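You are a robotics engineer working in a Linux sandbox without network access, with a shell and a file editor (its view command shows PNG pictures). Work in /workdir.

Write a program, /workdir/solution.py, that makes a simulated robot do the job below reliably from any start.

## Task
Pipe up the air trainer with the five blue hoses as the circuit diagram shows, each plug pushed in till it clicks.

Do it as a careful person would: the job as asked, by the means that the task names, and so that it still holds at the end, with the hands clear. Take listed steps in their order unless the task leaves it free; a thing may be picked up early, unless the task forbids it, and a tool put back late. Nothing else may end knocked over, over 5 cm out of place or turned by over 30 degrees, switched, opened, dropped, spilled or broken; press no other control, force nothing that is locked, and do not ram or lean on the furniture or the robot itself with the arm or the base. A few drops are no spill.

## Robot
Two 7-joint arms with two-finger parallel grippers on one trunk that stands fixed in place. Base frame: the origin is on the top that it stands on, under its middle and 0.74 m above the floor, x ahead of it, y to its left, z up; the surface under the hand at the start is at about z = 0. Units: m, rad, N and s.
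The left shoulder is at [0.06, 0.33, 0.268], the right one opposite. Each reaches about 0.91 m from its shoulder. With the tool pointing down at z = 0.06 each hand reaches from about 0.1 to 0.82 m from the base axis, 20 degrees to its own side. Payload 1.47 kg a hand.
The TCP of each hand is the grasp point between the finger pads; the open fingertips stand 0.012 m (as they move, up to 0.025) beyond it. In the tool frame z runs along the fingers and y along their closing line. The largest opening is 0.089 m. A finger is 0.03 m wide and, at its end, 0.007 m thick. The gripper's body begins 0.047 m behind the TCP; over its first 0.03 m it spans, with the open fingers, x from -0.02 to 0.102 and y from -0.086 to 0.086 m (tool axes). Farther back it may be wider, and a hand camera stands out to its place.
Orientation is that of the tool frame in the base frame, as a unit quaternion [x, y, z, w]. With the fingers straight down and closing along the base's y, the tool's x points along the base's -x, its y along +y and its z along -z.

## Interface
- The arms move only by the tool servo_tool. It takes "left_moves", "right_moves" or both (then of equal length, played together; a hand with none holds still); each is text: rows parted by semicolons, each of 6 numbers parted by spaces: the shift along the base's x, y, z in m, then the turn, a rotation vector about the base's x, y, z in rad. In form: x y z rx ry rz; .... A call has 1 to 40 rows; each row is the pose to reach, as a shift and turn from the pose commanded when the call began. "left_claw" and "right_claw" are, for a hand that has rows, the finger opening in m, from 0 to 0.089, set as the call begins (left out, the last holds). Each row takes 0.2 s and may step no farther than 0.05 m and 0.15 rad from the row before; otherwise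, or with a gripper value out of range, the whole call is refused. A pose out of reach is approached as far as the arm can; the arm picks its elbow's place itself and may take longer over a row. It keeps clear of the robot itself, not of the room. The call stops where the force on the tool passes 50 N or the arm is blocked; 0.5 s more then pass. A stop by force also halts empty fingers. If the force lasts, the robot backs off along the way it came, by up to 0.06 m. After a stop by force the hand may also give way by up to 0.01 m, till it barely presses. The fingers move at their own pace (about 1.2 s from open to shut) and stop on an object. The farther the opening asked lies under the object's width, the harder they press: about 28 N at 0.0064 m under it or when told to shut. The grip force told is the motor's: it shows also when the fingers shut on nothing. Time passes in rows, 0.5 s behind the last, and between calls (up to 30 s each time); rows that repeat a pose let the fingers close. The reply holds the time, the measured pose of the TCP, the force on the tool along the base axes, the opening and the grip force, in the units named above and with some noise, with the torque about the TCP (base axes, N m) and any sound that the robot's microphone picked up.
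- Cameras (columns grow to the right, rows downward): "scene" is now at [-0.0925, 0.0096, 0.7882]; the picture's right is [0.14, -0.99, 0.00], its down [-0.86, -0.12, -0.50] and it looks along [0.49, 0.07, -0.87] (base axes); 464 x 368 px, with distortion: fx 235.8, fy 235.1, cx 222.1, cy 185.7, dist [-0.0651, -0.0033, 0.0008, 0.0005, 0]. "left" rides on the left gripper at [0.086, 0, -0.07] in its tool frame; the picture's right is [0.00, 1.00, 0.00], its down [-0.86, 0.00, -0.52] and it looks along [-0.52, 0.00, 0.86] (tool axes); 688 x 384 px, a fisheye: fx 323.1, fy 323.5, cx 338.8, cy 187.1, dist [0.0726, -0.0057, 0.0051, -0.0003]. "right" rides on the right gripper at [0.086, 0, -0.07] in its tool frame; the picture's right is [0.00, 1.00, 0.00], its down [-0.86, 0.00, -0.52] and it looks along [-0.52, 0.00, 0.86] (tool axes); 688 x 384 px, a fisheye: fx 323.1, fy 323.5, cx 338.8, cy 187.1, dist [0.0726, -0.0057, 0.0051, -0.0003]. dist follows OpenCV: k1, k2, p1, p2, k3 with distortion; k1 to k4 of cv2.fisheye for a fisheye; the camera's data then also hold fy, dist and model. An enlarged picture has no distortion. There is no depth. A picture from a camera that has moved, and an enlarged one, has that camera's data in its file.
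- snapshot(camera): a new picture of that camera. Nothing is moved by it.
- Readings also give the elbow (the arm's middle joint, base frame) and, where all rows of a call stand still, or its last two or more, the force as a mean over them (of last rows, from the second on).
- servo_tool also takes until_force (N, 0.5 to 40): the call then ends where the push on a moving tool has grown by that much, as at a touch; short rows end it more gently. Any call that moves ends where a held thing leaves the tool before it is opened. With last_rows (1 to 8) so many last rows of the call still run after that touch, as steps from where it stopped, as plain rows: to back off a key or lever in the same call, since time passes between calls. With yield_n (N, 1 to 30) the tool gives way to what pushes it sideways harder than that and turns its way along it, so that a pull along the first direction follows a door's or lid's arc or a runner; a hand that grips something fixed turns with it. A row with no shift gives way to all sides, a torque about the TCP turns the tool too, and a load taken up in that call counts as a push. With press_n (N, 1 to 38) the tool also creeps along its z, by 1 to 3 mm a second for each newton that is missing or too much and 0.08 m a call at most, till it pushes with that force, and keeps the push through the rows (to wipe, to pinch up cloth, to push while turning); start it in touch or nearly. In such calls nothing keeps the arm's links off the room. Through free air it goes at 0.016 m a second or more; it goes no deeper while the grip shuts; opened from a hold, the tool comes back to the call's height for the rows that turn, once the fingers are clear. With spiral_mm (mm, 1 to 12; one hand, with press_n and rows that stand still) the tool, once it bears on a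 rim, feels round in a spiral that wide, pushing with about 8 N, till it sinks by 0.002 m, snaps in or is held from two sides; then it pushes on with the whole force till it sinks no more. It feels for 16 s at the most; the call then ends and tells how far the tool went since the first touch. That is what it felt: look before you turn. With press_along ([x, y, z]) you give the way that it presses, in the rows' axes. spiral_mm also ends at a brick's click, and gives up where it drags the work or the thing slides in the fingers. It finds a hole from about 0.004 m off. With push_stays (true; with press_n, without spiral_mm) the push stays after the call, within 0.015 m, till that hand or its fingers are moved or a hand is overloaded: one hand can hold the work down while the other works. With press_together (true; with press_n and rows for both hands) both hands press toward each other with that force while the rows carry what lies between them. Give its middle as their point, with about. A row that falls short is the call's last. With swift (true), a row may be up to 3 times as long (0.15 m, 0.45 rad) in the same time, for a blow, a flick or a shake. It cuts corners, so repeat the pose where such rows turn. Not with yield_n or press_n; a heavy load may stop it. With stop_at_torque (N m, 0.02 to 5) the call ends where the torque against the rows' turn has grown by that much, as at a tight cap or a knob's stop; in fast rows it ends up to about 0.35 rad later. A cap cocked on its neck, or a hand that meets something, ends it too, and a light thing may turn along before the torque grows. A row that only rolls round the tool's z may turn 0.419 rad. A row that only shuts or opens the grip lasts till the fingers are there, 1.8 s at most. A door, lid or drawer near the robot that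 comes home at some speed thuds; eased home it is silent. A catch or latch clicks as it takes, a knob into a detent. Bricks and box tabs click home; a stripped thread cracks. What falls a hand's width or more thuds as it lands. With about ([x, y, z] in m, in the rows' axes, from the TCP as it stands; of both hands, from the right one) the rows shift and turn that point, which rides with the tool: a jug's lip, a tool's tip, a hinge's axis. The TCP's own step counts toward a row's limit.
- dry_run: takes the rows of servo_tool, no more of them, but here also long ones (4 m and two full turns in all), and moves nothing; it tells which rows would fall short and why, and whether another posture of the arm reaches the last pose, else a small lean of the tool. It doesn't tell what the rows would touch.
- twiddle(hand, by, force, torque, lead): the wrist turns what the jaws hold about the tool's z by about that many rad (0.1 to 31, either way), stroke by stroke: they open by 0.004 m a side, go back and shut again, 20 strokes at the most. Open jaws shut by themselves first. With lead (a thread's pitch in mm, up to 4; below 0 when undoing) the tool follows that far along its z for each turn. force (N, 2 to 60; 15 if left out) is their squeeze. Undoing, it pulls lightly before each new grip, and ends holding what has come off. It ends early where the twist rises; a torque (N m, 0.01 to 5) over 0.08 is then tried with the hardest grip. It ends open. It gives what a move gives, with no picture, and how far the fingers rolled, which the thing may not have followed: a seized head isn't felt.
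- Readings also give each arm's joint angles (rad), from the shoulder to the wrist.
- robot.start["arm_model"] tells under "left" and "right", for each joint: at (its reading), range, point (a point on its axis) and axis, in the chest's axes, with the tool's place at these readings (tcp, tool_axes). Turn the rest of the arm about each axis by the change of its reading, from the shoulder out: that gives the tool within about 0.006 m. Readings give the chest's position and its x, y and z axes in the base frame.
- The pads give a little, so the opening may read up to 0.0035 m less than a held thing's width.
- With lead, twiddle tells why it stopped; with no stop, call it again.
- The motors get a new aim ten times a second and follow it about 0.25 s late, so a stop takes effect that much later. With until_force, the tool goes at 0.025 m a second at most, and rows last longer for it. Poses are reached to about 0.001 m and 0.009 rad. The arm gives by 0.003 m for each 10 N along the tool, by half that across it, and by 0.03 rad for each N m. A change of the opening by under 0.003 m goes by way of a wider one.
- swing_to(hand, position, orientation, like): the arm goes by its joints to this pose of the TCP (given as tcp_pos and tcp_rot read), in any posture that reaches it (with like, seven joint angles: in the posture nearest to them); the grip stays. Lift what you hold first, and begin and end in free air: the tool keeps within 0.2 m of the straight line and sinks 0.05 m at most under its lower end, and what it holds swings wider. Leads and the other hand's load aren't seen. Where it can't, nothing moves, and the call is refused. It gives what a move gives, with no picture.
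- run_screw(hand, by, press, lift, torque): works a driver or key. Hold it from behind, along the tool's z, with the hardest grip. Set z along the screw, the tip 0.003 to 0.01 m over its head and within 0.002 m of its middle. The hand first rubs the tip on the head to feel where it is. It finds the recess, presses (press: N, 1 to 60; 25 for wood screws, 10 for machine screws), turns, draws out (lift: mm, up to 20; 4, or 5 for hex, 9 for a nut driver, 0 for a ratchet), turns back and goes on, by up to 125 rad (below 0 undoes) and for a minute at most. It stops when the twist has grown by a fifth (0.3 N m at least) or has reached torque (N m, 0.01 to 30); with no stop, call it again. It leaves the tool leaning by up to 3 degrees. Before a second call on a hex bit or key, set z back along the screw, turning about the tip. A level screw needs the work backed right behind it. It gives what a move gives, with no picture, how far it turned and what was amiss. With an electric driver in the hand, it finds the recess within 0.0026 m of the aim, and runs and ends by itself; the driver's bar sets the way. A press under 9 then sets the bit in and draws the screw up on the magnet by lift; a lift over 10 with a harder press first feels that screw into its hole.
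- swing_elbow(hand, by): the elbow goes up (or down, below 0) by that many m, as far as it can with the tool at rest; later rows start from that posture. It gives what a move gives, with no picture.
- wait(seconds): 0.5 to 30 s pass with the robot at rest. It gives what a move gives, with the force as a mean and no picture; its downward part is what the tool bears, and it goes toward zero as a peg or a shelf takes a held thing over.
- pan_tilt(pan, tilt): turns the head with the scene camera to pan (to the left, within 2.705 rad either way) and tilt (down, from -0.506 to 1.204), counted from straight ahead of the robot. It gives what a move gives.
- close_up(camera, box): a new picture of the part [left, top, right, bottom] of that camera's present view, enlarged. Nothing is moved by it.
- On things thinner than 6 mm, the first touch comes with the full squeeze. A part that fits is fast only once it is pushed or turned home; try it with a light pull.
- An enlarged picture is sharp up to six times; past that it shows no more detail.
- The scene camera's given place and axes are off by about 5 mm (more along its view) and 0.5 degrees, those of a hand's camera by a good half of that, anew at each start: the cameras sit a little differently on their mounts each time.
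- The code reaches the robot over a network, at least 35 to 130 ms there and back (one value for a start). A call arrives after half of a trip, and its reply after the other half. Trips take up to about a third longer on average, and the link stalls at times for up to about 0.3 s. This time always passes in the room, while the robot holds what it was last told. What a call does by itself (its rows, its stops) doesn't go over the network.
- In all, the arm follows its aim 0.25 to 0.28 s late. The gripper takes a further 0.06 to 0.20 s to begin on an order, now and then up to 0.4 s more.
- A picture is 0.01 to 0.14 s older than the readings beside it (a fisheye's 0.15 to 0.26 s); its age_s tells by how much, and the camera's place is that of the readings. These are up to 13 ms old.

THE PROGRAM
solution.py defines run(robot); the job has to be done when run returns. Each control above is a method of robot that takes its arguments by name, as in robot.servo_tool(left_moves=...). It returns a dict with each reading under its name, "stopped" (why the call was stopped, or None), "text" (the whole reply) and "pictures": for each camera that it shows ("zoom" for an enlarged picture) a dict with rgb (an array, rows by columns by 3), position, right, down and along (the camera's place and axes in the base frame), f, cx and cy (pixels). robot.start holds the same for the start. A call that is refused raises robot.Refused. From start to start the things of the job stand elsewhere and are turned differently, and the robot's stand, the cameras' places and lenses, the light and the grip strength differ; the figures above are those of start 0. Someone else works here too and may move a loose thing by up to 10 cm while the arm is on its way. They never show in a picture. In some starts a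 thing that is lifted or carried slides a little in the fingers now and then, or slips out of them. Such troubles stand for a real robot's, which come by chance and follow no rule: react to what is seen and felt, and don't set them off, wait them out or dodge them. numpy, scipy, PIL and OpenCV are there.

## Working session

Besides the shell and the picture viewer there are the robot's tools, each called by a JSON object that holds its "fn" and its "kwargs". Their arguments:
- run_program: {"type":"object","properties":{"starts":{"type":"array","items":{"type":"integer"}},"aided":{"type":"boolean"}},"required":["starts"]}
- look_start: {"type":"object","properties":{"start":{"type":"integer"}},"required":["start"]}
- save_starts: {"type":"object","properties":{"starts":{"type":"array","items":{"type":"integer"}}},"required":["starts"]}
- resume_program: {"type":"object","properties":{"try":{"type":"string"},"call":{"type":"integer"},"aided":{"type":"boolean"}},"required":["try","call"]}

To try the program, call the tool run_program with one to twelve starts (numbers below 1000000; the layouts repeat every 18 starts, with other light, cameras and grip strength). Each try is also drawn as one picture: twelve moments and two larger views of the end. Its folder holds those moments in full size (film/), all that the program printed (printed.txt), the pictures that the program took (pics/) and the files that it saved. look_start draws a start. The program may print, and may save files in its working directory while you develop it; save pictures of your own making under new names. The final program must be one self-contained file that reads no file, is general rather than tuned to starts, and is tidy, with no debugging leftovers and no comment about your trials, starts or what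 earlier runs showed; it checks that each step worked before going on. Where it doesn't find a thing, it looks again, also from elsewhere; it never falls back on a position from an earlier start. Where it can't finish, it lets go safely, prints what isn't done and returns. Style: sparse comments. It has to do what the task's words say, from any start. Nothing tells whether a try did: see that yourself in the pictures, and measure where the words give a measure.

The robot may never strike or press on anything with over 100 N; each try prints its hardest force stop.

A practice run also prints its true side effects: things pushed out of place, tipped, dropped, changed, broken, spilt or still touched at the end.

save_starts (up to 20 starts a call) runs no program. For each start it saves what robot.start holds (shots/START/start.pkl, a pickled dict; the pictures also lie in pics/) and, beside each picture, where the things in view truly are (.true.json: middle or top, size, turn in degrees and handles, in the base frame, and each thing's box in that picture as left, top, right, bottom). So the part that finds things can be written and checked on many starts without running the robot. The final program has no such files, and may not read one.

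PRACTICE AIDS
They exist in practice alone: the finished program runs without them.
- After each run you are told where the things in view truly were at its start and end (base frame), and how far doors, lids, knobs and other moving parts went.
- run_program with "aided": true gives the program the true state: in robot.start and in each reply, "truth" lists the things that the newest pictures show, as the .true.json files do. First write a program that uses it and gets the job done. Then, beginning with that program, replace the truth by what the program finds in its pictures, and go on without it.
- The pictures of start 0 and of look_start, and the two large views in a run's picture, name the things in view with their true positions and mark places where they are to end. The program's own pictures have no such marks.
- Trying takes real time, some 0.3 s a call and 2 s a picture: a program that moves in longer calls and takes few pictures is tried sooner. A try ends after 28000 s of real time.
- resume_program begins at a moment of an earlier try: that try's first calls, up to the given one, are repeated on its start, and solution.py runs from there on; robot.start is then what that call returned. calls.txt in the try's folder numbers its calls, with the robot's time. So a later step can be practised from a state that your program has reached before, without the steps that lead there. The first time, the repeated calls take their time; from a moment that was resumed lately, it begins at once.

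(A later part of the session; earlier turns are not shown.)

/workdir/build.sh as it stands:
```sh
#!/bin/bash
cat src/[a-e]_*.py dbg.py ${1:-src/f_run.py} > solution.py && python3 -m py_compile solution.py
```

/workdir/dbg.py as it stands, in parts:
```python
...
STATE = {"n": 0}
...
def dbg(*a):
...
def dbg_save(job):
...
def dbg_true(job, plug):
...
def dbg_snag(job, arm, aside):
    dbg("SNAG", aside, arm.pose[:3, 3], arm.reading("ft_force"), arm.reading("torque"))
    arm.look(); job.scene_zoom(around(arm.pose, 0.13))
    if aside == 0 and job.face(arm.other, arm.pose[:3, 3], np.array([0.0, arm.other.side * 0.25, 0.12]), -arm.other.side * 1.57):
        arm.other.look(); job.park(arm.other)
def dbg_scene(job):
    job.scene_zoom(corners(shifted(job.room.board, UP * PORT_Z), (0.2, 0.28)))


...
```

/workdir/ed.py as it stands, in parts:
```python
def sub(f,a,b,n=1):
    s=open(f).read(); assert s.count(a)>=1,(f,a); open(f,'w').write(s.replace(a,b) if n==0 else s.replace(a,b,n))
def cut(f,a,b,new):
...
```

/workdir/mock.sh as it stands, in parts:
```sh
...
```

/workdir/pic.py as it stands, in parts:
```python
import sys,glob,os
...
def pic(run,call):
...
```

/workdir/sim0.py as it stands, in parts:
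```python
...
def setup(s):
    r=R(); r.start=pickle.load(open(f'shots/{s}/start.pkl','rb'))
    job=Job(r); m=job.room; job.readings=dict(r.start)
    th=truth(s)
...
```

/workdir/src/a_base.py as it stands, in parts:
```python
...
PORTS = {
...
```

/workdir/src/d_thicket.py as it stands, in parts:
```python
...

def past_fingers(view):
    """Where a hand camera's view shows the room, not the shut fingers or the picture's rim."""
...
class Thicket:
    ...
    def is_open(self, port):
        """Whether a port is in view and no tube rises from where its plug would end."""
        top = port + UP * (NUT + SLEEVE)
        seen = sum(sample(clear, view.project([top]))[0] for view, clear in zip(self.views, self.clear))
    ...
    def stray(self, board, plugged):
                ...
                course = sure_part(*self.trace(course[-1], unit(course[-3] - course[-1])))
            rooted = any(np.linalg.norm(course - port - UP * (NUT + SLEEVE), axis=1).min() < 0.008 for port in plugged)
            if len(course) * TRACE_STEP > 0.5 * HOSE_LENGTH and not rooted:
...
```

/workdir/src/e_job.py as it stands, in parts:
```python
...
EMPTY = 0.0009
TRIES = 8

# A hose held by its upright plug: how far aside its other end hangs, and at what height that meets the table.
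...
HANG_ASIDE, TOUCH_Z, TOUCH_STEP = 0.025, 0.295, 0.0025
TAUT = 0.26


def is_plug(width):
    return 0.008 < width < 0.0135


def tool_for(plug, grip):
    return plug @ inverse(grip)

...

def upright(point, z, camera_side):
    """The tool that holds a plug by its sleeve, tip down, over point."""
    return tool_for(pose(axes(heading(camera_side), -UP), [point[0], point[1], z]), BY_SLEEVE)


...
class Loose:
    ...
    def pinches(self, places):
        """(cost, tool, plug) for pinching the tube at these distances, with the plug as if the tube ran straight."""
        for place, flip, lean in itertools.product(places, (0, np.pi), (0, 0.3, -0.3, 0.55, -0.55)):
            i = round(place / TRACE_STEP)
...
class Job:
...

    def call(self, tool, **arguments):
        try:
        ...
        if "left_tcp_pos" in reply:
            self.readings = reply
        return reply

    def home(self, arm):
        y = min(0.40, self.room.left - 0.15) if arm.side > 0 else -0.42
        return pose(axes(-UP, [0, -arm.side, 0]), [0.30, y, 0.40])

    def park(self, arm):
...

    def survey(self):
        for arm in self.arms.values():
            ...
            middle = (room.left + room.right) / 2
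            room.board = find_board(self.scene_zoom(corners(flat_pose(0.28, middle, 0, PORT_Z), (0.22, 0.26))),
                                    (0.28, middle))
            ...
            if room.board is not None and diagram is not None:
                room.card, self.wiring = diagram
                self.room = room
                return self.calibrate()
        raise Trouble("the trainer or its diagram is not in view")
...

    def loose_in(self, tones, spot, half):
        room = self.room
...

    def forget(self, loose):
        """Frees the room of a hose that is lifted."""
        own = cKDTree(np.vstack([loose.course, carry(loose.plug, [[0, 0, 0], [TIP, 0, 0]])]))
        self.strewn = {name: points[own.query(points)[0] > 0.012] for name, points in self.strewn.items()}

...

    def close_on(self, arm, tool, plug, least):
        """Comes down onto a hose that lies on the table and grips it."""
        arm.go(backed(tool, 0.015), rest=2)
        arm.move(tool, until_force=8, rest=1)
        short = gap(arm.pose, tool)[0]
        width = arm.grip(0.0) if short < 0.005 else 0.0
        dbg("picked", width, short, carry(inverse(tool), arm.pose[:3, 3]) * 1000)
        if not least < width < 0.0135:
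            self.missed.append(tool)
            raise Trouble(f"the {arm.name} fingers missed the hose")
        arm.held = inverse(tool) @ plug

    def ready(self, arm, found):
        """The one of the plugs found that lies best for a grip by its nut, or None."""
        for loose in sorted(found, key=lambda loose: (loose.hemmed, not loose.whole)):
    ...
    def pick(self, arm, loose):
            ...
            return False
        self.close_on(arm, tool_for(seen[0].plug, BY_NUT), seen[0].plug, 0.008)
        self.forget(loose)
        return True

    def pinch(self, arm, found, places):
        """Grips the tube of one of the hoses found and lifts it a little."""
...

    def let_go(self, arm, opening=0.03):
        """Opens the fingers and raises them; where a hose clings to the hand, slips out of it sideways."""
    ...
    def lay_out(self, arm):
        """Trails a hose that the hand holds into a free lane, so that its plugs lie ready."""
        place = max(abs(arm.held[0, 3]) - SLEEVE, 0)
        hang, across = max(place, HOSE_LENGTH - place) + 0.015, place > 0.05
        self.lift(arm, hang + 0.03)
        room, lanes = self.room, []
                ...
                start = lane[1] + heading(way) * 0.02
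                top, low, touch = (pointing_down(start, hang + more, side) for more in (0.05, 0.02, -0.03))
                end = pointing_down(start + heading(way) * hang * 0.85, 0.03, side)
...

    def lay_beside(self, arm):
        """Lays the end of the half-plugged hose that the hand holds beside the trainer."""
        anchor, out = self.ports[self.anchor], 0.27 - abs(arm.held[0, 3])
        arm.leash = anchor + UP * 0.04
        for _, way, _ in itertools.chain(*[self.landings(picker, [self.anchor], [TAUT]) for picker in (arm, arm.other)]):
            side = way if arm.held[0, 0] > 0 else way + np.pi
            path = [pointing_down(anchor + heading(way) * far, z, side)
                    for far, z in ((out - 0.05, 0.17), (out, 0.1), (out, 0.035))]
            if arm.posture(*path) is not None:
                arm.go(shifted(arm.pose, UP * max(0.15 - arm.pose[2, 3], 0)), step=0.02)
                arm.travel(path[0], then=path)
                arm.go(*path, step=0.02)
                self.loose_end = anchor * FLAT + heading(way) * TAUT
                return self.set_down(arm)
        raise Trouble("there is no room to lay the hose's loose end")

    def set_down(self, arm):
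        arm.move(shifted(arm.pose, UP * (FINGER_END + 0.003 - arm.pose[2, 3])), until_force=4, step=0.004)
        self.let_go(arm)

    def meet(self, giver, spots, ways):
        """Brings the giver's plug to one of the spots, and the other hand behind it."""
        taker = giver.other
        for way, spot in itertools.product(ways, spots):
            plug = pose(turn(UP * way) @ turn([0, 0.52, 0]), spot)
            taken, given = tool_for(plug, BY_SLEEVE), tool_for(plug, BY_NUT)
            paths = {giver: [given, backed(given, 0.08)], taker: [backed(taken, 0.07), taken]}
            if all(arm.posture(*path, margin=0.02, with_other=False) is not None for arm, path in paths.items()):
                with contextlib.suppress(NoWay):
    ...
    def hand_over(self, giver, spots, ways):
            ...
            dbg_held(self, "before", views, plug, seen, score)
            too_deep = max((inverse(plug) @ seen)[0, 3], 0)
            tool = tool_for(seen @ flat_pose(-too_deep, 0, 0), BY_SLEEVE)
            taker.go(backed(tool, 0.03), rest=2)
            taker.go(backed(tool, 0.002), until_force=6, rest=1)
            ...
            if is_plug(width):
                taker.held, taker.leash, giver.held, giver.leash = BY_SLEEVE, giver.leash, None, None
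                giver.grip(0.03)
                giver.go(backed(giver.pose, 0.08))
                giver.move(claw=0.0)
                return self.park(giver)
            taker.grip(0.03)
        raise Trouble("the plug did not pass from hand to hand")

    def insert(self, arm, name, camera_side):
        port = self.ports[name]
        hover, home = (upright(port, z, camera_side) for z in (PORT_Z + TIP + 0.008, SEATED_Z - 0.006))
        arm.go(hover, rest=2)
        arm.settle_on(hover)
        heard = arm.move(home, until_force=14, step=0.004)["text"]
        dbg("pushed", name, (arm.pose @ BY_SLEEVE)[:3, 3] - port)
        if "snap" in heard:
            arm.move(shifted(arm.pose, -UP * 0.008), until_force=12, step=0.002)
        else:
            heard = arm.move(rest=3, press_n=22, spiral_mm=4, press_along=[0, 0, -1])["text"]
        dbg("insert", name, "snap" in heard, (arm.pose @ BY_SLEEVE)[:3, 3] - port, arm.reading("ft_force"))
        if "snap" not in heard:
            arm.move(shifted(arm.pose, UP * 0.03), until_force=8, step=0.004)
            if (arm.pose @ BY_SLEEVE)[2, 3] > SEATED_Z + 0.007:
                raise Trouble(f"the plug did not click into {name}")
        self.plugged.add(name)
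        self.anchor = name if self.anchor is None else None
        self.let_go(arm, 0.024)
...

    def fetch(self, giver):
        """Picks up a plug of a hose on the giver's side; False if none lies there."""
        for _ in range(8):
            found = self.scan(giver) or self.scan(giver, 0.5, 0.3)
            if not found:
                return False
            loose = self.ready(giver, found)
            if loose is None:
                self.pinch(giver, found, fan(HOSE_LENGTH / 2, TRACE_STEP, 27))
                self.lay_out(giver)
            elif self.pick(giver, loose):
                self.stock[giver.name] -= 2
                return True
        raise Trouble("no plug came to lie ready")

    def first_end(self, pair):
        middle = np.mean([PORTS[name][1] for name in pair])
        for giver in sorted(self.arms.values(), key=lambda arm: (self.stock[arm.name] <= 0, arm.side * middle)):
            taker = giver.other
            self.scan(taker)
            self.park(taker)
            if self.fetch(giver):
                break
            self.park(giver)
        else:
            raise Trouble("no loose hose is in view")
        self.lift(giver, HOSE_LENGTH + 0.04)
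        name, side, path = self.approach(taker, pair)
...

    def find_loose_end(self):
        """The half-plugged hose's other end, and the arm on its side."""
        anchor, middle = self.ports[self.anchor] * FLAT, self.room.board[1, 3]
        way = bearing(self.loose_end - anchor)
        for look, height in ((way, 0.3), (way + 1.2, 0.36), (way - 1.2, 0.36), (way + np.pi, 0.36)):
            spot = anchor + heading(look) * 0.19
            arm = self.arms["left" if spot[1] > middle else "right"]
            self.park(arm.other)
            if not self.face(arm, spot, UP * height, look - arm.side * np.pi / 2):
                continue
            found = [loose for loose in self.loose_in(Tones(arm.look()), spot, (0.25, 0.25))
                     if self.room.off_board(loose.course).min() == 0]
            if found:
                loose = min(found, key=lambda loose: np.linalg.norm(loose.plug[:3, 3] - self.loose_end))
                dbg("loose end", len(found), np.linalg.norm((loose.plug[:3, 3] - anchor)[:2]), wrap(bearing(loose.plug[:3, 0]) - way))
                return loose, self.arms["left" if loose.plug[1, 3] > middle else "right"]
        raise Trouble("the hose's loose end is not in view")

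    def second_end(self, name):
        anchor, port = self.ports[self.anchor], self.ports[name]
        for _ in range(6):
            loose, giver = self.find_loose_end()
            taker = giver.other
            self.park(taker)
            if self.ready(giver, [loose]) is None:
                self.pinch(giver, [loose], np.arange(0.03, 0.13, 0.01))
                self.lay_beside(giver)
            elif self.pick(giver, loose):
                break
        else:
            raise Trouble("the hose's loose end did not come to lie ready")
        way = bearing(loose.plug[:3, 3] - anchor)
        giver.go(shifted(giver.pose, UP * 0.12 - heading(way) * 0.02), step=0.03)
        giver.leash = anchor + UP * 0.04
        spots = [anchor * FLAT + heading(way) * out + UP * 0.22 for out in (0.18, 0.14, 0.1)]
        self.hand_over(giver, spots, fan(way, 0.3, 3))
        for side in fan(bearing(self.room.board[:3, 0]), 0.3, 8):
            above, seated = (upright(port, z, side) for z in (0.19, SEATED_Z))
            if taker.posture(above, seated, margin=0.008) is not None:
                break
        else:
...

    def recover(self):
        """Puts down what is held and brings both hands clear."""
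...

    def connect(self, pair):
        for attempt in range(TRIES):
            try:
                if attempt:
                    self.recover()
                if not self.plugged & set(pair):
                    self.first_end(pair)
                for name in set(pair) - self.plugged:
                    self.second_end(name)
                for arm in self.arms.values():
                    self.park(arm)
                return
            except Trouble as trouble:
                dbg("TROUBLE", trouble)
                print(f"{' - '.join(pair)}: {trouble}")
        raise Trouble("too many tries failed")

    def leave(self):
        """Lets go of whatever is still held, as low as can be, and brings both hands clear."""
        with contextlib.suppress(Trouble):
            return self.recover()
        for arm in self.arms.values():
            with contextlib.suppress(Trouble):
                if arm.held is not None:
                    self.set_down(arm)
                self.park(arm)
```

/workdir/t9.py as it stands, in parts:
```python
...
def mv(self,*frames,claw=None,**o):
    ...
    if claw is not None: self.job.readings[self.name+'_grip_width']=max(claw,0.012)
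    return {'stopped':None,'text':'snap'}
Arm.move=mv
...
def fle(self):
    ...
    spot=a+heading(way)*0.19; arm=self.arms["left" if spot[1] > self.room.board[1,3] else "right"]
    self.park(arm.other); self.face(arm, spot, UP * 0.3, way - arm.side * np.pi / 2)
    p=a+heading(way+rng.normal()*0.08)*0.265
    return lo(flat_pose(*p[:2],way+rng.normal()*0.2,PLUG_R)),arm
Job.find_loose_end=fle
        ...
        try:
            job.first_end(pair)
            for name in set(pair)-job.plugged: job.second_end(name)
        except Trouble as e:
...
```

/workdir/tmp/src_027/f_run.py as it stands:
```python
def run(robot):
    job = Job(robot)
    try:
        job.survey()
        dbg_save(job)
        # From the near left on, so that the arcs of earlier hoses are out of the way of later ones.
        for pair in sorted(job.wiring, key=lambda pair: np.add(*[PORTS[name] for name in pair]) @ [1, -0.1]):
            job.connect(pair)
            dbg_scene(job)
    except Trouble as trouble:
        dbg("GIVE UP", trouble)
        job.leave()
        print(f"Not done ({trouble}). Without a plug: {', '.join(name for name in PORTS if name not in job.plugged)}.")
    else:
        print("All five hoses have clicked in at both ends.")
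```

```bash
cd /workdir; python3 - <<'EOF'
exec(open('ed.py').read())
T='src/d_thicket.py'
sub(T,'port + UP * (NUT + SLEEVE)','plug_top(port)',0)
sub(T,'course - port - UP * (NUT + SLEEVE)','course - plug_top(port)')
sub(T,'def past_fingers','''def plug_top(port):
    return port + UP * (PLUG_TOP - PORT_Z)


def past_fingers''')

sub(E,'''TRIES = 8
''','''TRIES, ROUNDS, LONGEST = 6, 24, 4500
''')
sub(E,'''TAUT = 0.26
''','''TAUT = 0.26

LEANS = (0, 0.3, -0.3, 0.55, -0.55)
FINGER_ENDS = [[x, y, FINGER_END] for x in (-0.015, 0, 0.015) for y in np.linspace(-0.016, 0.016, 5)]

# A hand's views of the trainer: the aim (ahead, outward), the camera's place from there, and the picture's top.
LOOKS = [(-0.04, 0.0, 0.15, 0.17, np.pi), (0.03, 0.06, -0.11, 0.1, np.pi), (0.02, -0.06, 0.09, 0.1, np.pi),
         (-0.05, 0.0, 0.0, 0.12, -np.pi / 2), (0.0, 0.05, 0.0, -0.02, np.pi / 2)]
''')
sub(E,'''def upright(point, z, camera_side):
    """The tool that holds a plug by its sleeve, tip down, over point."""
    return tool_for(pose(axes(heading(camera_side), -UP), [point[0], point[1], z]), BY_SLEEVE)
''','''def upright(point, z, camera_side, grip=BY_SLEEVE):
    """The tool that holds a plug by its sleeve, tip down, over point."""
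    return tool_for(pose(axes(heading(camera_side), -UP), [point[0], point[1], z]), grip)


def pinching(tube, flip, lean):
    """The tool with the lowest edge of its fingers' ends at a frame whose x runs along a tube."""
    return (shifted(tube, UP * 0.003 * abs(lean)) @ flat_pose(0, 0, flip) @ pose(turn([0, lean, 0]), [0, 0, 0])
            @ pose(BY_NUT[:3, :3], [-0.012 * np.sign(lean), 0, FINGER_END]))
''')
cut(E,'''        for place, flip, lean in itertools.product(places, (0, np.pi), (0, 0.3''','''    def call(self, tool''','''        for place, flip, lean in itertools.product(places, (0, np.pi), LEANS):
            i = round(place / TRACE_STEP)
            if i + 2 < len(self.course):
                tube = flat_pose(*self.course[i, :2], bearing(self.course[i - 2] - self.course[i + 2]), 0.0003)
                xs = np.linspace(-1, 1, 11) * (0.008 if lean else 0.015)
                crowded = self.tones.clutter(tube, xs, [-0.014, -0.011, -0.008, 0.008, 0.011, 0.014])
                cost = 3 * crowded + 6 * abs(lean) + (not self.whole) + 10 * abs(place - places[0])
                yield cost, pinching(tube, flip, lean), tube @ flat_pose(place + SLEEVE, 0, 0)


class Strand:
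    """A hose traced in space, from unseen metres behind its loose plug on, among the points of others."""

    def __init__(self, room, course, unseen, others):
        self.room, self.course, self.unseen, self.others = room, course, unseen, others

    def pinches(self, places):
        """As for a hose on the table."""
        plugs = plug_top(port_points(self.room.board))
        for place, flip, lean in itertools.product(places, (0, np.pi), LEANS):
            i = round((place - self.unseen) / TRACE_STEP)
            if not 2 <= i < len(self.course) - 2:
                continue
            point, along = self.course[i], unit(self.course[i - 2] - self.course[i + 2])
            tube = flat_pose(*point[:2], bearing(along), point[2])
            tool = pinching(shifted(tube, -UP * 0.008), flip, lean)
            ends = carry(tool, FINGER_ENDS)
            rise = max((self.room.ground(ends) + 0.0003 - ends[:, 2]).max(), 0)
            tool = shifted(tool, UP * rise)
            off_plugs = cKDTree(plugs).query(carry(tool, HAND_BALLS[:, :3]))[0] - HAND_BALLS[:, 3]
            if rise < 0.008 and abs(along[2]) < 0.75 and off_plugs.min() > 0.002:
                others = np.vstack([self.others, self.course[:max(i - 7, 0)], self.course[i + 8:]])
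                crowded = np.all(np.abs(carry(inverse(tool), others)) < [0.018, 0.018, 0.028], axis=1).any()
                cost = 4 * crowded + 3 * abs(lean) + abs(along[2]) + 20 * abs(place - places[0])
                yield cost, tool, tube @ flat_pose(place + SLEEVE, 0, 0)


class Job:
    def __init__(self, robot):
        self.robot, self.readings, self.room = robot, robot.start, None
        self.arms = {name: Arm(self, name) for name in SIDES}
        self.arms["left"].other, self.arms["right"].other = self.arms["right"], self.arms["left"]
        self.wiring, self.ports, self.plugged = [], {}, set()
        self.strewn = {name: np.zeros((0, 3)) for name in SIDES}
        self.stock = dict.fromkeys(SIDES, 1)
        self.anchor, self.loose_end = None, None
        self.popped = self.astray = False
        self.missed = []

''')
sub(E,'''            self.readings = reply
        return reply
''','''            self.readings = reply
        self.popped |= hears(reply["text"], "pop")
        return reply

    def arm_at(self, point):
        return self.arms["left" if point[1] > self.room.board[1, 3] else "right"]
''')
sub(E,'''def is_plug(width):''','''def hears(text, sound):
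    return any("heard" in line and sound in line for line in text.splitlines())


def is_plug(width):''')
cut(E,'''    def survey(self):''','''            room.board = find_board(''','''    def see_table(self):
        self.room = Room(find_table(View(self.call("snapshot", camera="scene")["pictures"]["scene"])))

    def survey(self):
        for arm in self.arms.values():
            here = arm.pose
            arm.go(shifted(here, [min(0.38 - here[0, 3], 0), 0, 0.40 - here[2, 3]]), claw=0.0)
        for pan, tilt in ((0.0, 1.0), (0.15, 0.85), (-0.15, 0.9), (0.0, 1.15), (0.0, 0.7)):
            self.call("pan_tilt", pan=pan, tilt=tilt)
            try:
                self.see_table()
                for arm in self.arms.values():
                    self.park(arm)
                self.see_table()
            except Trouble:
                continue
            room = self.room
            middle = (room.left + room.right) / 2
''')
sub(E,'''                room.card, self.wiring = diagram
                self.room = room
''','''                room.card, self.wiring = diagram
''')
sub(E,'''    def loose_in(self, tones, spot, half):''','''    def inspect(self):
        """Looks the trainer over with both hands, and notes the plugs that have come out."""
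        views = []
        for arm in self.arms.values():
            self.park(arm.other)
            for x, out, ahead, aside, top in LOOKS:
                spot = self.room.board[:3, 3] + [x, out * arm.side, 0.07]
                if self.face(arm, spot, np.array([ahead, aside * arm.side, 0.35]), top * arm.side):
                    views.append(arm.look())
        self.park(arm)
        if len(views) < 4:
            raise Trouble("the trainer could not be looked over")
        thicket = Thicket(views)
        out = {name for name in self.plugged if thicket.is_open(self.ports[name])}
        dbg_inspect(self, views, out)
        self.plugged -= out
        self.astray |= any(out & set(pair) and self.plugged.isdisjoint(pair) for pair in self.wiring)
        self.popped = False
        return thicket

    def without_finished(self):
        """The trainer's hoses, with those that are plugged in at both ends blotted out."""
        thicket = self.inspect()
        for pair in filter(self.plugged.issuperset, self.wiring):
            thicket.learn(*[self.ports[name] for name in pair])
        return thicket

    def loose_in(self, tones, spot, half):''')
sub(E,'''    def forget(self, loose):
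        """Frees the room of a hose that is lifted."""
        own = cKDTree(np.vstack([loose.course, carry(loose.plug, [[0, 0, 0], [TIP, 0, 0]])]))
''','''    def forget(self, course):
        """Frees the room of a hose that is lifted, and of its plugs."""
        plugs = [end + unit(end - inner) * far for end, inner in (course[[0, 2]], course[[-1, -3]])
                 for far in (0.02, 0.04)]
        own = cKDTree(np.vstack([course, plugs]))
''')
cut(E,'''    def close_on(self''','''    def ready(self''','''    def close_on(self, arm, tool, plug, least):
        """Comes down onto a hose and grips it."""
        arm.move(backed(tool, 0.003), until_force=6, rest=2)
        if gap(arm.pose, tool)[0] < 0.006:
            arm.move(tool, until_force=6, step=0.001, rest=1)
        short = gap(arm.pose, tool)[0]
        width = arm.grip(0.0) if short < 0.005 else 0.0
        dbg("picked", width, short, carry(inverse(tool), arm.pose[:3, 3]) * 1000)
        if not least < width < 0.0135:
            self.missed.append(tool)
            raise Trouble(f"the {arm.name} fingers missed the hose")
        arm.held = inverse(tool) @ plug

''')
sub(E,'''seen[0].plug, 0.008)
        self.forget(loose)''','''seen[0].plug, 0.008)
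        self.forget(loose.course)''')
cut(E,'''    def pinch(self, arm''','''    def let_go(self''','''    def pinch(self, found, places):
        """Grips the tube of one of the hoses found and lifts it a little; the arm that did, or None."""
        options = [(cost + 10 * max(arm.side * (self.room.board[1, 3] - tool[1, 3]), 0), arm, tool, plug, hose)
                   for hose in found for cost, tool, plug in hose.pinches(places) for arm in self.arms.values()]
        for cost, arm, tool, plug, hose in sorted(options, key=lambda option: option[0]):
            if self.untried(tool) and self.reaches(arm, tool, 0.003):
                dbg("pinch", type(hose).__name__, arm.name, tool[:3, 3], tool[:3, 2], cost, gap(tool, plug)[0])
                self.park(arm.other)
                self.hover(arm, tool, 0.016)
                self.close_on(arm, tool, plug, EMPTY)
                self.forget(hose.course)
                arm.go(backed(tool, 0.05), **GENTLY)
                return arm
        return None

    def lift(self, arm, height, **pace):
        """Raises the fingers to height, and away from the table's edges."""
        room, here = self.room, arm.pose[:3, 3]
        to = np.clip(here, [0.22, room.right + 0.15, height + FINGER_END], [0.55, room.left - 0.15, 1])
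        arm.glide(shifted(arm.pose, UP * min(to[2] - here[2], 0.08)), shifted(arm.pose, to - here), **pace)

''')
sub(E,'''LEANS = (0''','''GENTLY = {"until_force": 6, "step": 0.004}
LEANS = (0''')
sub(E,'''        place = max(abs(arm.held[0, 3]) - SLEEVE, 0)''','''        place = max(arm.overhang - SLEEVE, 0)''')
sub(E,'self.lift(arm, hang + 0.03)','self.lift(arm, hang + (0.1 if self.astray else 0.03), **GENTLY)')
sub(E,'self.lift(giver, HOSE_LENGTH + 0.04)','self.lift(giver, HOSE_LENGTH + 0.04, step=0.03)')
cut(E,'''    def lay_beside(self''','''    def meet(self''','''    def lay_beside(self, arm):
        """Lays the end of the half-plugged hose that the hand holds beside the trainer."""
        anchor, out = self.ports[self.anchor], 0.27 - arm.overhang
        arm.leash, high = anchor + UP * 0.04, 0.09 + 0.7 * out
        rise = anchor * FLAT + UP * (high + FINGER_END) - arm.pose[:3, 3]
        if rise[2] > 0.02:
            arm.glide(shifted(arm.pose, rise * [0.6, 0.6, 1]), **GENTLY)
        for _, way, _ in itertools.chain(*[self.landings(picker, [self.anchor], [TAUT]) for picker in (arm, arm.other)]):
            side = way if arm.held[0, 0] > 0 else way + np.pi
            path = [pointing_down(anchor + heading(way) * out * share, z, side)
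                    for share, z in ((0.45, high), (0.85, 0.1 + 0.3 * out), (1, 0.1))]
            with contextlib.suppress(NoWay):
                arm.travel(path[0], then=path)
                dbg("lay beside", arm.name, way, out)
                arm.go(*path, **GENTLY)
                self.loose_end = anchor * FLAT + heading(way) * TAUT
                return self.set_down(arm)
        raise Trouble("there is no room to lay the hose's loose end")

    def set_down(self, arm):
        """Lowers the fingers to the table, or as near to the trainer as is safe, and lets go."""
        balls = carry(arm.pose, HAND_BALLS[:, :3])
        drops = [drop for drop in np.arange(arm.pose[2, 3] - FINGER_END - 0.003, 0, -0.005)
                 if self.room.clearance(balls - UP * drop, HAND_BALLS[:, 3], PLATE_Z) > 0.012]
        arm.move(shifted(arm.pose, -UP * max(drops, default=0)), until_force=4, step=0.004)
        self.let_go(arm)

''')
sub(E,'''            too_deep = max((inverse(plug) @ seen)[0, 3], 0)
            tool = tool_for(seen @ flat_pose(-too_deep, 0, 0), BY_SLEEVE)
''','''            # The taker follows the plug only as far as leaves room for the giver's hand.
            offset = inverse(plug) @ seen
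            too_deep, too_steep = max(offset[0, 3], 0), max(turn_of(offset[:3, :3])[1] - 0.1, 0)
            tool = tool_for(seen @ pose(turn([0, -too_steep, 0]), [-too_deep, 0, 0]), BY_SLEEVE)
''')
sub(E,'''                taker.held, taker.leash, giver.held, giver.leash = BY_SLEEVE, giver.leash, None, None
''','''                taker.held, taker.leash = inverse(tool) @ seen, giver.leash
                giver.held = giver.leash = None
''')
cut(E,'''    def insert(self''','''        self.plugged.add(name)''','''    def insert(self, arm, name, camera_side):
        port = self.ports[name]
        hover, home = (upright(port, z, camera_side, arm.held) for z in (PORT_Z + TIP + 0.008, SEATED_Z - 0.006))
        arm.go(hover, rest=2)
        arm.settle_on(hover)
        clicked = hears(arm.move(home, until_force=14, step=0.004)["text"], "snap")
        dbg("pushed", name, (arm.pose @ arm.held)[:3, 3] - port)
        if clicked:
            arm.move(shifted(arm.pose, -UP * 0.008), until_force=12, step=0.002)
        elif is_plug(arm.width):
            clicked = hears(arm.move(rest=3, press_n=22, spiral_mm=4, press_along=[0, 0, -1])["text"], "snap")
        dbg("insert", name, clicked, (arm.pose @ arm.held)[:3, 3] - port, arm.reading("ft_force"))
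        if not clicked:
            arm.move(shifted(arm.pose, UP * 0.03), until_force=8, step=0.004)
            place = (arm.pose @ arm.held)[:3, 3]
            if place[2] > SEATED_Z + 0.007 or np.linalg.norm((place - port)[:2]) > 0.007:
                raise Trouble(f"the plug did not click into {name}")
''')
cut(E,'''    def fetch(self, giver):''','''    def first_end''','''    def fetch(self, giver):
        """Picks up a plug of a hose on the giver's side; False if none lies there, or none within reach."""
        for _ in range(TRIES + 2):
            self.park(giver.other)
            found = self.scan(giver) or self.scan(giver, 0.5, 0.3)
            loose = self.ready(giver, found)
            if loose is None:
                arm = self.pinch(found, fan(HOSE_LENGTH / 2, TRACE_STEP, 27))
                if arm is None:
                    return False
                self.lay_out(arm)
            elif self.pick(giver, loose):
                self.stock[giver.name] -= 2
                return True
        raise Trouble("no plug came to lie ready")

''')
sub(E,'''            self.scan(taker)
            self.park(taker)
            if self.fetch(giver):
                break
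            self.park(giver)
        else:
            raise Trouble("no loose hose is in view")''','''            self.park(giver)
            self.scan(taker)
            if self.fetch(giver):
                break
        else:
            self.astray = True
            raise Trouble("no loose hose lies within reach")''')
cut(E,'''    def find_loose_end(self):''','''        way = bearing(loose.plug[:3, 3] - anchor)''','''    def find_loose_end(self):
        """The half-plugged hose's other end, if it lies on the table about where it is thought to."""
        if self.loose_end is None or self.room.off_board(self.loose_end) == 0:
            return None
        way, arm = bearing(self.loose_end - self.ports[self.anchor]), self.arm_at(self.loose_end)
        spot = self.loose_end - heading(way) * 0.07
        self.park(arm.other)
        for height, top in ((0.3, way - arm.side * np.pi / 2), (0.36, np.pi)):
            if self.face(arm, spot, UP * height, top):
                found = {np.linalg.norm(loose.plug[:3, 3] - self.loose_end): loose
                         for loose in self.loose_in(Tones(arm.look()), spot, (0.25, 0.25))
                         if self.room.off_board(loose.course).min() == 0}
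                dbg("loose end", list(found))
                if min(found, default=1) < 0.11:
                    return found[min(found)]
        return None

    def trace_loose_end(self):
        """The half-plugged hose's course in space."""
        thicket = self.without_finished()
        if self.anchor not in self.plugged:
            raise Trouble(f"the plug has come out of {self.anchor}")
        course = thicket.leaving(self.ports[self.anchor])
        dbg("traced", len(course), course[0], dbg_true(self, pose(np.eye(3), course[0])))
        self.loose_end = course[0] * FLAT
        return Strand(self.room, course, HOSE_LENGTH - (len(course) - 1) * TRACE_STEP, thicket.known)

    def take_loose_end(self):
        """Picks up the half-plugged hose's other plug, first laying it ready if need be; the arm that holds it."""
        places = np.arange(0.03, 0.22, 0.01)
        for _ in range(TRIES):
            loose, strand = self.find_loose_end(), None
            if loose is None:
                strand = self.trace_loose_end()
                loose = self.find_loose_end()
            if loose is not None:
                arm = self.arm_at(loose.plug[:3, 3])
                self.park(arm.other)
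                if self.ready(arm, [loose]):
                    if self.pick(arm, loose):
                        return arm
                    continue
            arm = (loose and self.pinch([loose], places[:10])) or self.pinch([strand or self.trace_loose_end()], places)
            if arm is None:
                self.missed.clear()
                raise Trouble("the hose's loose end is out of reach")
            self.lay_beside(arm)
        raise Trouble("the hose's loose end did not come to lie ready")

    def second_end(self, name):
        anchor, port = self.ports[self.anchor], self.ports[name]
        giver = self.take_loose_end()
        taker = giver.other
''')
sub(E,'way = bearing(loose.plug[:3, 3] - anchor)','way = bearing(giver.pose[:3, 3] - anchor)')
cut(E,'''    def recover(self):''',None,'''    def connect(self, pair):
        anchor = next(filter(self.plugged.__contains__, pair), None)
        if anchor != self.anchor:
            self.anchor, self.loose_end = anchor, None
        if anchor is None:
            self.first_end(pair)
        self.second_end(next(name for name in pair if name != self.anchor))

    def clear_trainer(self):
        """Takes a hose that has fallen onto the trainer off it."""
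        thicket = self.without_finished()
        course = thicket.stray(self.room.board, [self.ports[name] for name in self.plugged])
        dbg("stray", None if course is None else (len(course), course[0], course[-1]))
        if course is not None:
            strand = Strand(self.room, course, (HOSE_LENGTH - len(course) * TRACE_STEP) / 2, thicket.known)
            arm = self.pinch([strand], fan(HOSE_LENGTH / 2, 0.01, 15))
            if arm is not None:
                self.anchor = None
                self.lay_out(arm)
                self.park(arm)
        self.astray = False

    def withdraw(self, arm):
        """Puts down what the hand holds and brings it clear."""
        if arm.held is not None and arm.width > EMPTY:
            with contextlib.suppress(Trouble):
                self.lay_out(arm) if self.anchor is None else self.lay_beside(arm)
        if arm.held is not None:
            self.astray |= self.anchor is None and self.room.off_board(arm.pose[:3, 3]) < 0.2
            self.set_down(arm) if arm.width > EMPTY else self.let_go(arm)
        elif gap(arm.pose, self.home(arm))[0] > 0.01:
            self.let_go(arm)
        self.park(arm)

    def empty_first(self):
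        return sorted(self.arms.values(), key=lambda arm: arm.held is not None)

    def pipe_up(self):
        # From the near left on, so that the arcs of earlier hoses are out of the way of later ones.
        order = sorted(self.wiring, key=lambda pair: np.add(*[PORTS[name] for name in pair]) @ [1, -0.1])
        troubled = False
        for _ in range(ROUNDS):
            try:
                for arm in self.empty_first():
                    self.withdraw(arm) if troubled else self.park(arm)
                troubled = False
                dbg_scene(self)
                if self.astray:
                    self.clear_trainer()
                elif self.popped or len(self.plugged) == len(PORTS):
                    self.inspect()
                undone = [pair for pair in order if not self.plugged.issuperset(pair)]
                if not undone:
                    return
                if self.readings["time_s"] > LONGEST:
                    break
                self.connect(min(undone, key=self.plugged.isdisjoint))
            except Trouble as trouble:
                dbg("TROUBLE", trouble)
                print(f"Trying again: {trouble}.")
                troubled = True
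        raise Trouble("too many tries failed")

    def leave(self):
        for arm in self.empty_first() if self.room else ():
            with contextlib.suppress(Trouble):
                self.withdraw(arm)


''')
open(F,'w').write('''def run(robot):
    job = Job(robot)
    try:
        job.survey()
        dbg_save(job)
        job.pipe_up()
    except Trouble as trouble:
        dbg("GIVE UP", trouble)
        job.leave()
        empty = ", ".join(name for name in PORTS if name not in job.plugged)
        print(f"Not done: {trouble}. " + (f"Without a plug: {empty}." if empty else "The plugs are unchecked."))
    else:
        print("All five hoses have clicked in at both ends.")
''')
EOF
cat >> dbg.py <<'EOF'
def dbg_inspect(job, views, out):
    t = [x for x in STATE.get("truth") or [] if "hose" in x["name"]]
    dbg("inspect", len(views), "OUT" if out else "", out)
    pickle.dump({"views": [(v.picture, pose(v.axes, v.eye)) for v in views], "board": job.room.board, "plugged": set(job.plugged), "anchor": job.anchor, "wiring": job.wiring, "truth": t}, open(f"views_{STATE['n']:04d}.pkl", "wb"))
EOF
python3 - <<'EOF'
exec(open('/workdir/ed.py').read())
cut('/workdir/dbg.py','    arm.look(); job.scene_zoom(around(arm.pose, 0.13))','def dbg_scene','')
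EOF
./build.sh; grep -rn "heard" runs/024_start3/log.txt | grep -v snap | head -5; grep -h -i "heard" runs/0*/printed.txt | head -3
```

```text
54:#225     servo_tool 440.2 None (heard: pop)
move left 39.3 [0.3556, 0.0127, 0.0984] F [-2.0, 1.7, 8.2] T [0.12, 0.13, -0.01] w 0.0103 27.7  ['heard: snap']
heard: snap
```

```bash
cd /workdir; python3 - <<'EOF'
exec(open('ed.py').read())
sub(E,'''        self.popped = self.astray = False
''','''        self.popped, self.searches = False, 0
''')
sub(E,'''        self.astray |= any(out & set(pair) and self.plugged.isdisjoint(pair) for pair in self.wiring)
''','''        if any(out & set(pair) and self.plugged.isdisjoint(pair) for pair in self.wiring):
            self.searches = SEARCHES
''')
sub(E,'TRIES, ROUNDS, LONGEST = 6, 24, 4500','TRIES, SEARCHES, ROUNDS, LONGEST = 6, 3, 24, 4500')
sub(E,'''        self.lift(arm, hang + (0.1 if self.astray else 0.03), **GENTLY)
''','''        over = 0.12 if self.room.off_board(arm.pose[:3, 3]) < 0.1 else 0.04
        self.lift(arm, hang + over, **GENTLY)
''')
sub(E,'for more in (0.05, 0.02, -0.03))','for more in (over, 0.02, -0.03))')
sub(E,'''            self.astray = True
            raise Trouble("no loose hose''','''            self.searches = SEARCHES
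            self.missed.clear()
            raise Trouble("no loose hose''')
sub(E,'''                raise Trouble(f"the plug did not click into {name}")''','''                self.searches = 1
                raise Trouble(f"the plug did not click into {name}")''')
cut(E,'''    def clear_trainer(self):''','''    def empty_first''','''    def clear_trainer(self):
        """Searches the trainer for a hose that has fallen onto it, and takes that off."""
        self.searches -= 1
        thicket = self.without_finished()
        course = thicket.stray(self.room.board, [self.ports[name] for name in self.plugged])
        dbg("stray", None if course is None else (len(course), course[0], course[-1]))
        if course is not None:
            self.anchor = None
            strand = Strand(self.room, course, (HOSE_LENGTH - len(course) * TRACE_STEP) / 2, thicket.known)
            arm = self.pinch([strand], fan(HOSE_LENGTH / 2, 0.01, 15))
            if arm is not None:
                self.lay_out(arm)
                self.park(arm)
        self.searches = 0

    def withdraw(self, arm):
        """Puts down what the hand holds and brings it clear."""
        if arm.held is None:
            if gap(arm.pose, self.home(arm))[0] > 0.01:
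                self.let_go(arm)
        elif arm.width > EMPTY:
            with contextlib.suppress(Trouble):
                self.lay_out(arm) if self.anchor is None else self.lay_beside(arm)
        if arm.held is not None and arm.width > EMPTY:
            self.set_down(arm)
        elif arm.held is not None:
            if self.anchor is None and self.room.off_board(arm.pose[:3, 3]) < 0.2:
                self.searches = SEARCHES
            self.let_go(arm)
        self.park(arm)

''')
sub(E,'                if self.astray:','                if self.searches:')
sub('sim0.py',"job=Job(r); m=job.room;","job=Job(r); m=job.room=Room(find_table(View(r.start['pictures']['scene'])));")
sub('t9.py',"p=a+heading(way+rng.normal()*0.08)*0.265\n    return lo(flat_pose(*p[:2],way+rng.normal()*0.2,PLUG_R)),arm","p=a+heading(way+rng.normal()*0.08)*0.265\n    return lo(flat_pose(*p[:2],way+rng.normal()*0.2,PLUG_R))")
sub('t9.py',"self.park(arm.other); self.face(arm, spot, UP * 0.3, way - arm.side * np.pi / 2)","self.park(arm.other)\n    if not self.face(arm, spot, UP * 0.3, way - arm.side * np.pi / 2): print('TROUBLE no face')")
sub('t9.py',"'text':'snap'","'text':'heard: snap'")
sub('t9.py',"            job.first_end(pair)\n            for name in set(pair)-job.plugged: job.second_end(name)","            job.connect(pair)")
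EOF
./build.sh && ./mock.sh
cat > exp7.py <<'EOF'


def run(robot):
    job = Job(robot)
    rng = np.random.default_rng(int(abs(robot.start["left_tcp_pos"][0]) * 1e4))
    plan = {}
    def slip(arm, what):
        dbg("INJECT", what, arm.pose[:3, 3])
        arm.grip(0.03); arm.move(rest=3); arm.grip(0.0)
        raise Trouble("injected")
    keep_insert, keep_over = job.insert, job.hand_over
    def mode():
        k = len(job.plugged) // 2
        return k, plan.setdefault(k, rng.choice(["first", "second", "second", "none", "silent" if k in (1, 2) else "first"]))
    def insert(arm, name, side):
        k, m = mode()
        if job.anchor is not None and m in ("second", "silent"):
            plan[k] = "done"
            arm.go(shifted(arm.pose, [*rng.uniform(-0.04, 0.04, 2), -rng.uniform(0, 0.07)]))
            if m == "second": slip(arm, m)
            dbg("INJECT silent", name)
            job.let_go(arm); job.plugged.add(name); job.anchor = None; job.popped = bool(k == 1)
            return
        keep_insert(arm, name, side)
    def hand_over(giver, *a):
        keep_over(giver, *a)
        k, m = mode()
        if job.anchor is None and m == "first":
            plan[k] = "done"
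            p = job.room.board[:3, 3] + [rng.uniform(-0.06, 0.06), rng.uniform(-0.15, 0.15), 0]
            giver.other.travel(*[upright(p, 0.48, s) for s in fan(giver.side * 1.57, 0.4, 4)])
            slip(giver.other, m)
    job.insert, job.hand_over = insert, hand_over
    try:
        job.survey(); dbg_save(job); job.pipe_up()
    except Trouble as trouble:
        dbg("GIVE UP", trouble); job.leave()
    dbg("END", len(job.plugged))
EOF
./build.sh exp7.py
```

```text
bash: ./mock.sh: Permission denied
```

```bash
cd /workdir && ls && wc -l src/*.py && cat build.sh mock.sh && cat exp7.py && cat dbg.py
```

```text
__pycache__
build.sh
dbg.py
e1.py
ed.py
exp.py
exp2.py
exp3.py
exp4.py
exp5.py
exp6.py
exp7.py
geo.py
hand.py
lg.sh
lib0.py
mkres.sh
mock.sh
mont.py
pic.py
pics
runs
shots
show.py
sim0.py
solution.py
src
start0
survey.py
t1.py
t10.py
t11.py
t12.py
t13.py
t14.py
t15.py
t16.py
t17.py
t18.py
t2.py
t3.py
t4.py
t5.py
t6.py
t7.py
t8.py
t9.py
t9b.py
tmp
tr3.py
  213 src/a_base.py
  322 src/b_arm.py
  158 src/c_board.py
  138 src/d_plugs.py
  117 src/d_thicket.py
  717 src/e_job.py
   13 src/f_run.py
 1678 total
#!/bin/bash
cat src/[a-e]_*.py dbg.py ${1:-src/f_run.py} > solution.py && python3 -m py_compile solution.py
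(timeout 550 python3 t9.py 0 18 > tmp/o1.txt 2>&1 &  timeout 550 python3 t9.py 18 36 > tmp/o2.txt 2>&1; wait); grep -c approach tmp/o1.txt tmp/o2.txt; grep -hE "^k|TROUBLE|slow|Error" tmp/o1.txt tmp/o2.txt | grep -B1 -E "TROUBLE|slow|Error" | head -24; grep -h approach tmp/o[12].txt | awk '{print $(NF-2)"/"$(NF-1)}' | sort | uniq -c | xargs; date


def run(robot):
    job = Job(robot)
    rng = np.random.default_rng(int(abs(robot.start["left_tcp_pos"][0]) * 1e4))
    plan = {}
    def slip(arm, what):
        dbg("INJECT", what, arm.pose[:3, 3])
        arm.grip(0.03); arm.move(rest=3); arm.grip(0.0)
        raise Trouble("injected")
    keep_insert, keep_over = job.insert, job.hand_over
    def mode():
        k = len(job.plugged) // 2
        return k, plan.setdefault(k, rng.choice(["first", "second", "second", "none", "silent" if k in (1, 2) else "first"]))
    def insert(arm, name, side):
        k, m = mode()
        if job.anchor is not None and m in ("second", "silent"):
            plan[k] = "done"
            arm.go(shifted(arm.pose, [*rng.uniform(-0.04, 0.04, 2), -rng.uniform(0, 0.07)]))
            if m == "second": slip(arm, m)
            dbg("INJECT silent", name)
            job.let_go(arm); job.plugged.add(name); job.anchor = None; job.popped = bool(k == 1)
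            return
        keep_insert(arm, name, side)
    def hand_over(giver, *a):
        keep_over(giver, *a)
        k, m = mode()
        if job.anchor is None and m == "first":
            plan[k] = "done"
            p = job.room.board[:3, 3] + [rng.uniform(-0.06, 0.06), rng.uniform(-0.15, 0.15), 0]
            giver.other.travel(*[upright(p, 0.48, s) for s in fan(giver.side * 1.57, 0.4, 4)])
            slip(giver.other, m)
    job.insert, job.hand_over = insert, hand_over
    try:
        job.survey(); dbg_save(job); job.pipe_up()
    except Trouble as trouble:
        dbg("GIVE UP", trouble); job.leave()
    dbg("END", len(job.plugged))
import pickle
np.set_printoptions(precision=3, suppress=True, linewidth=200)
LOG = open("log.txt", "w")
STATE = {"n": 0}
def short(v):
    if isinstance(v, (float, np.floating)): return f"{v:.4f}".rstrip("0")
    if isinstance(v, np.ndarray): return "[" + " ".join(short(x) for x in v) + "]"
    if isinstance(v, (list, tuple)): return "(" + ", ".join(short(x) for x in v) + ")"
    return str(v)[:150]
def dbg(*a):
    print(f"#{STATE['n']}", *map(short, a), file=LOG, flush=True)
def dbg_reply(job, tool, reply):
    STATE["n"] += 1
    STATE["job"] = job
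    if reply.get("truth"): STATE["truth"] = reply["truth"]["things"] if isinstance(reply["truth"], dict) else reply["truth"]
    heard = [l for l in reply["text"].split("\n") if "heard" in l]
    if reply.get("stopped") or heard: dbg("   ", tool, reply.get("time_s"), str(reply.get("stopped"))[:70], heard)
def dbg_save(job):
    r = job.room
    pickle.dump({"mounts": {n: a.mount for n, a in job.arms.items()}, "board": r.board, "card": r.card, "table": [r.near, r.far, r.right, r.left], "wiring": job.wiring}, open("survey.pkl", "wb"))
def dbg_true(job, plug):
    t = [x for x in (STATE.get("truth") or []) if x["name"] == "hose plug"]
    if not t: return None
    x = min(t, key=lambda x: np.linalg.norm(np.array(x["centre"]) - plug[:3, 3]))
    return (carry(inverse(plug), x["centre"]) * 1000, x["tilt"], np.degrees(np.arccos(abs(plug[2, 0]))))
def dbg_held(job, what, views, plug, seen, score):
    rel = inverse(plug) @ seen
    dbg("held", what, rel[:3, 3] * 1000, np.degrees(turn_of(rel[:3, :3])[1]), score, "true rel. fit:", dbg_true(job, seen))
    pickle.dump({"views": [(v.picture, pose(v.axes, v.eye)) for v in views], "plug": plug, "seen": seen}, open(f"hand_{STATE['n']:04d}_{what}.pkl", "wb"))
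def dbg_after(job, giver, taker):
    plug = taker.pose @ BY_SLEEVE
    views = [arm.look(around(plug, 0.035)) for arm in (giver, taker)]
    dbg_held(job, "after", views, plug, *fit_held(views, plug))
def dbg_landing(*a): STATE["landing"]=a[-1]
def dbg_snag(job, arm, aside):
    dbg("SNAG", aside, arm.pose[:3, 3], arm.reading("ft_force"), arm.reading("torque"))
def dbg_scene(job):
    job.scene_zoom(corners(shifted(job.room.board, UP * PORT_Z), (0.2, 0.28)))


def dbg_swing(arm, joints):
    off = np.linalg.norm(arm.chain.balls(joints)[ELBOW] - arm.chain.balls(arm.joints)[ELBOW])
    if off > 0.025: dbg("ELBOW", arm.name, off, joints, arm.joints, arm.job.room.left - arm.chain.balls(arm.joints)[ELBOW, 1])
def dbg_inspect(job, views, out):
    t = [x for x in STATE.get("truth") or [] if "hose" in x["name"]]
    dbg("inspect", len(views), "OUT" if out else "", out)
    pickle.dump({"views": [(v.picture, pose(v.axes, v.eye)) for v in views], "board": job.room.board, "plugged": set(job.plugged), "anchor": job.anchor, "wiring": job.wiring, "truth": t}, open(f"views_{STATE['n']:04d}.pkl", "wb"))
```

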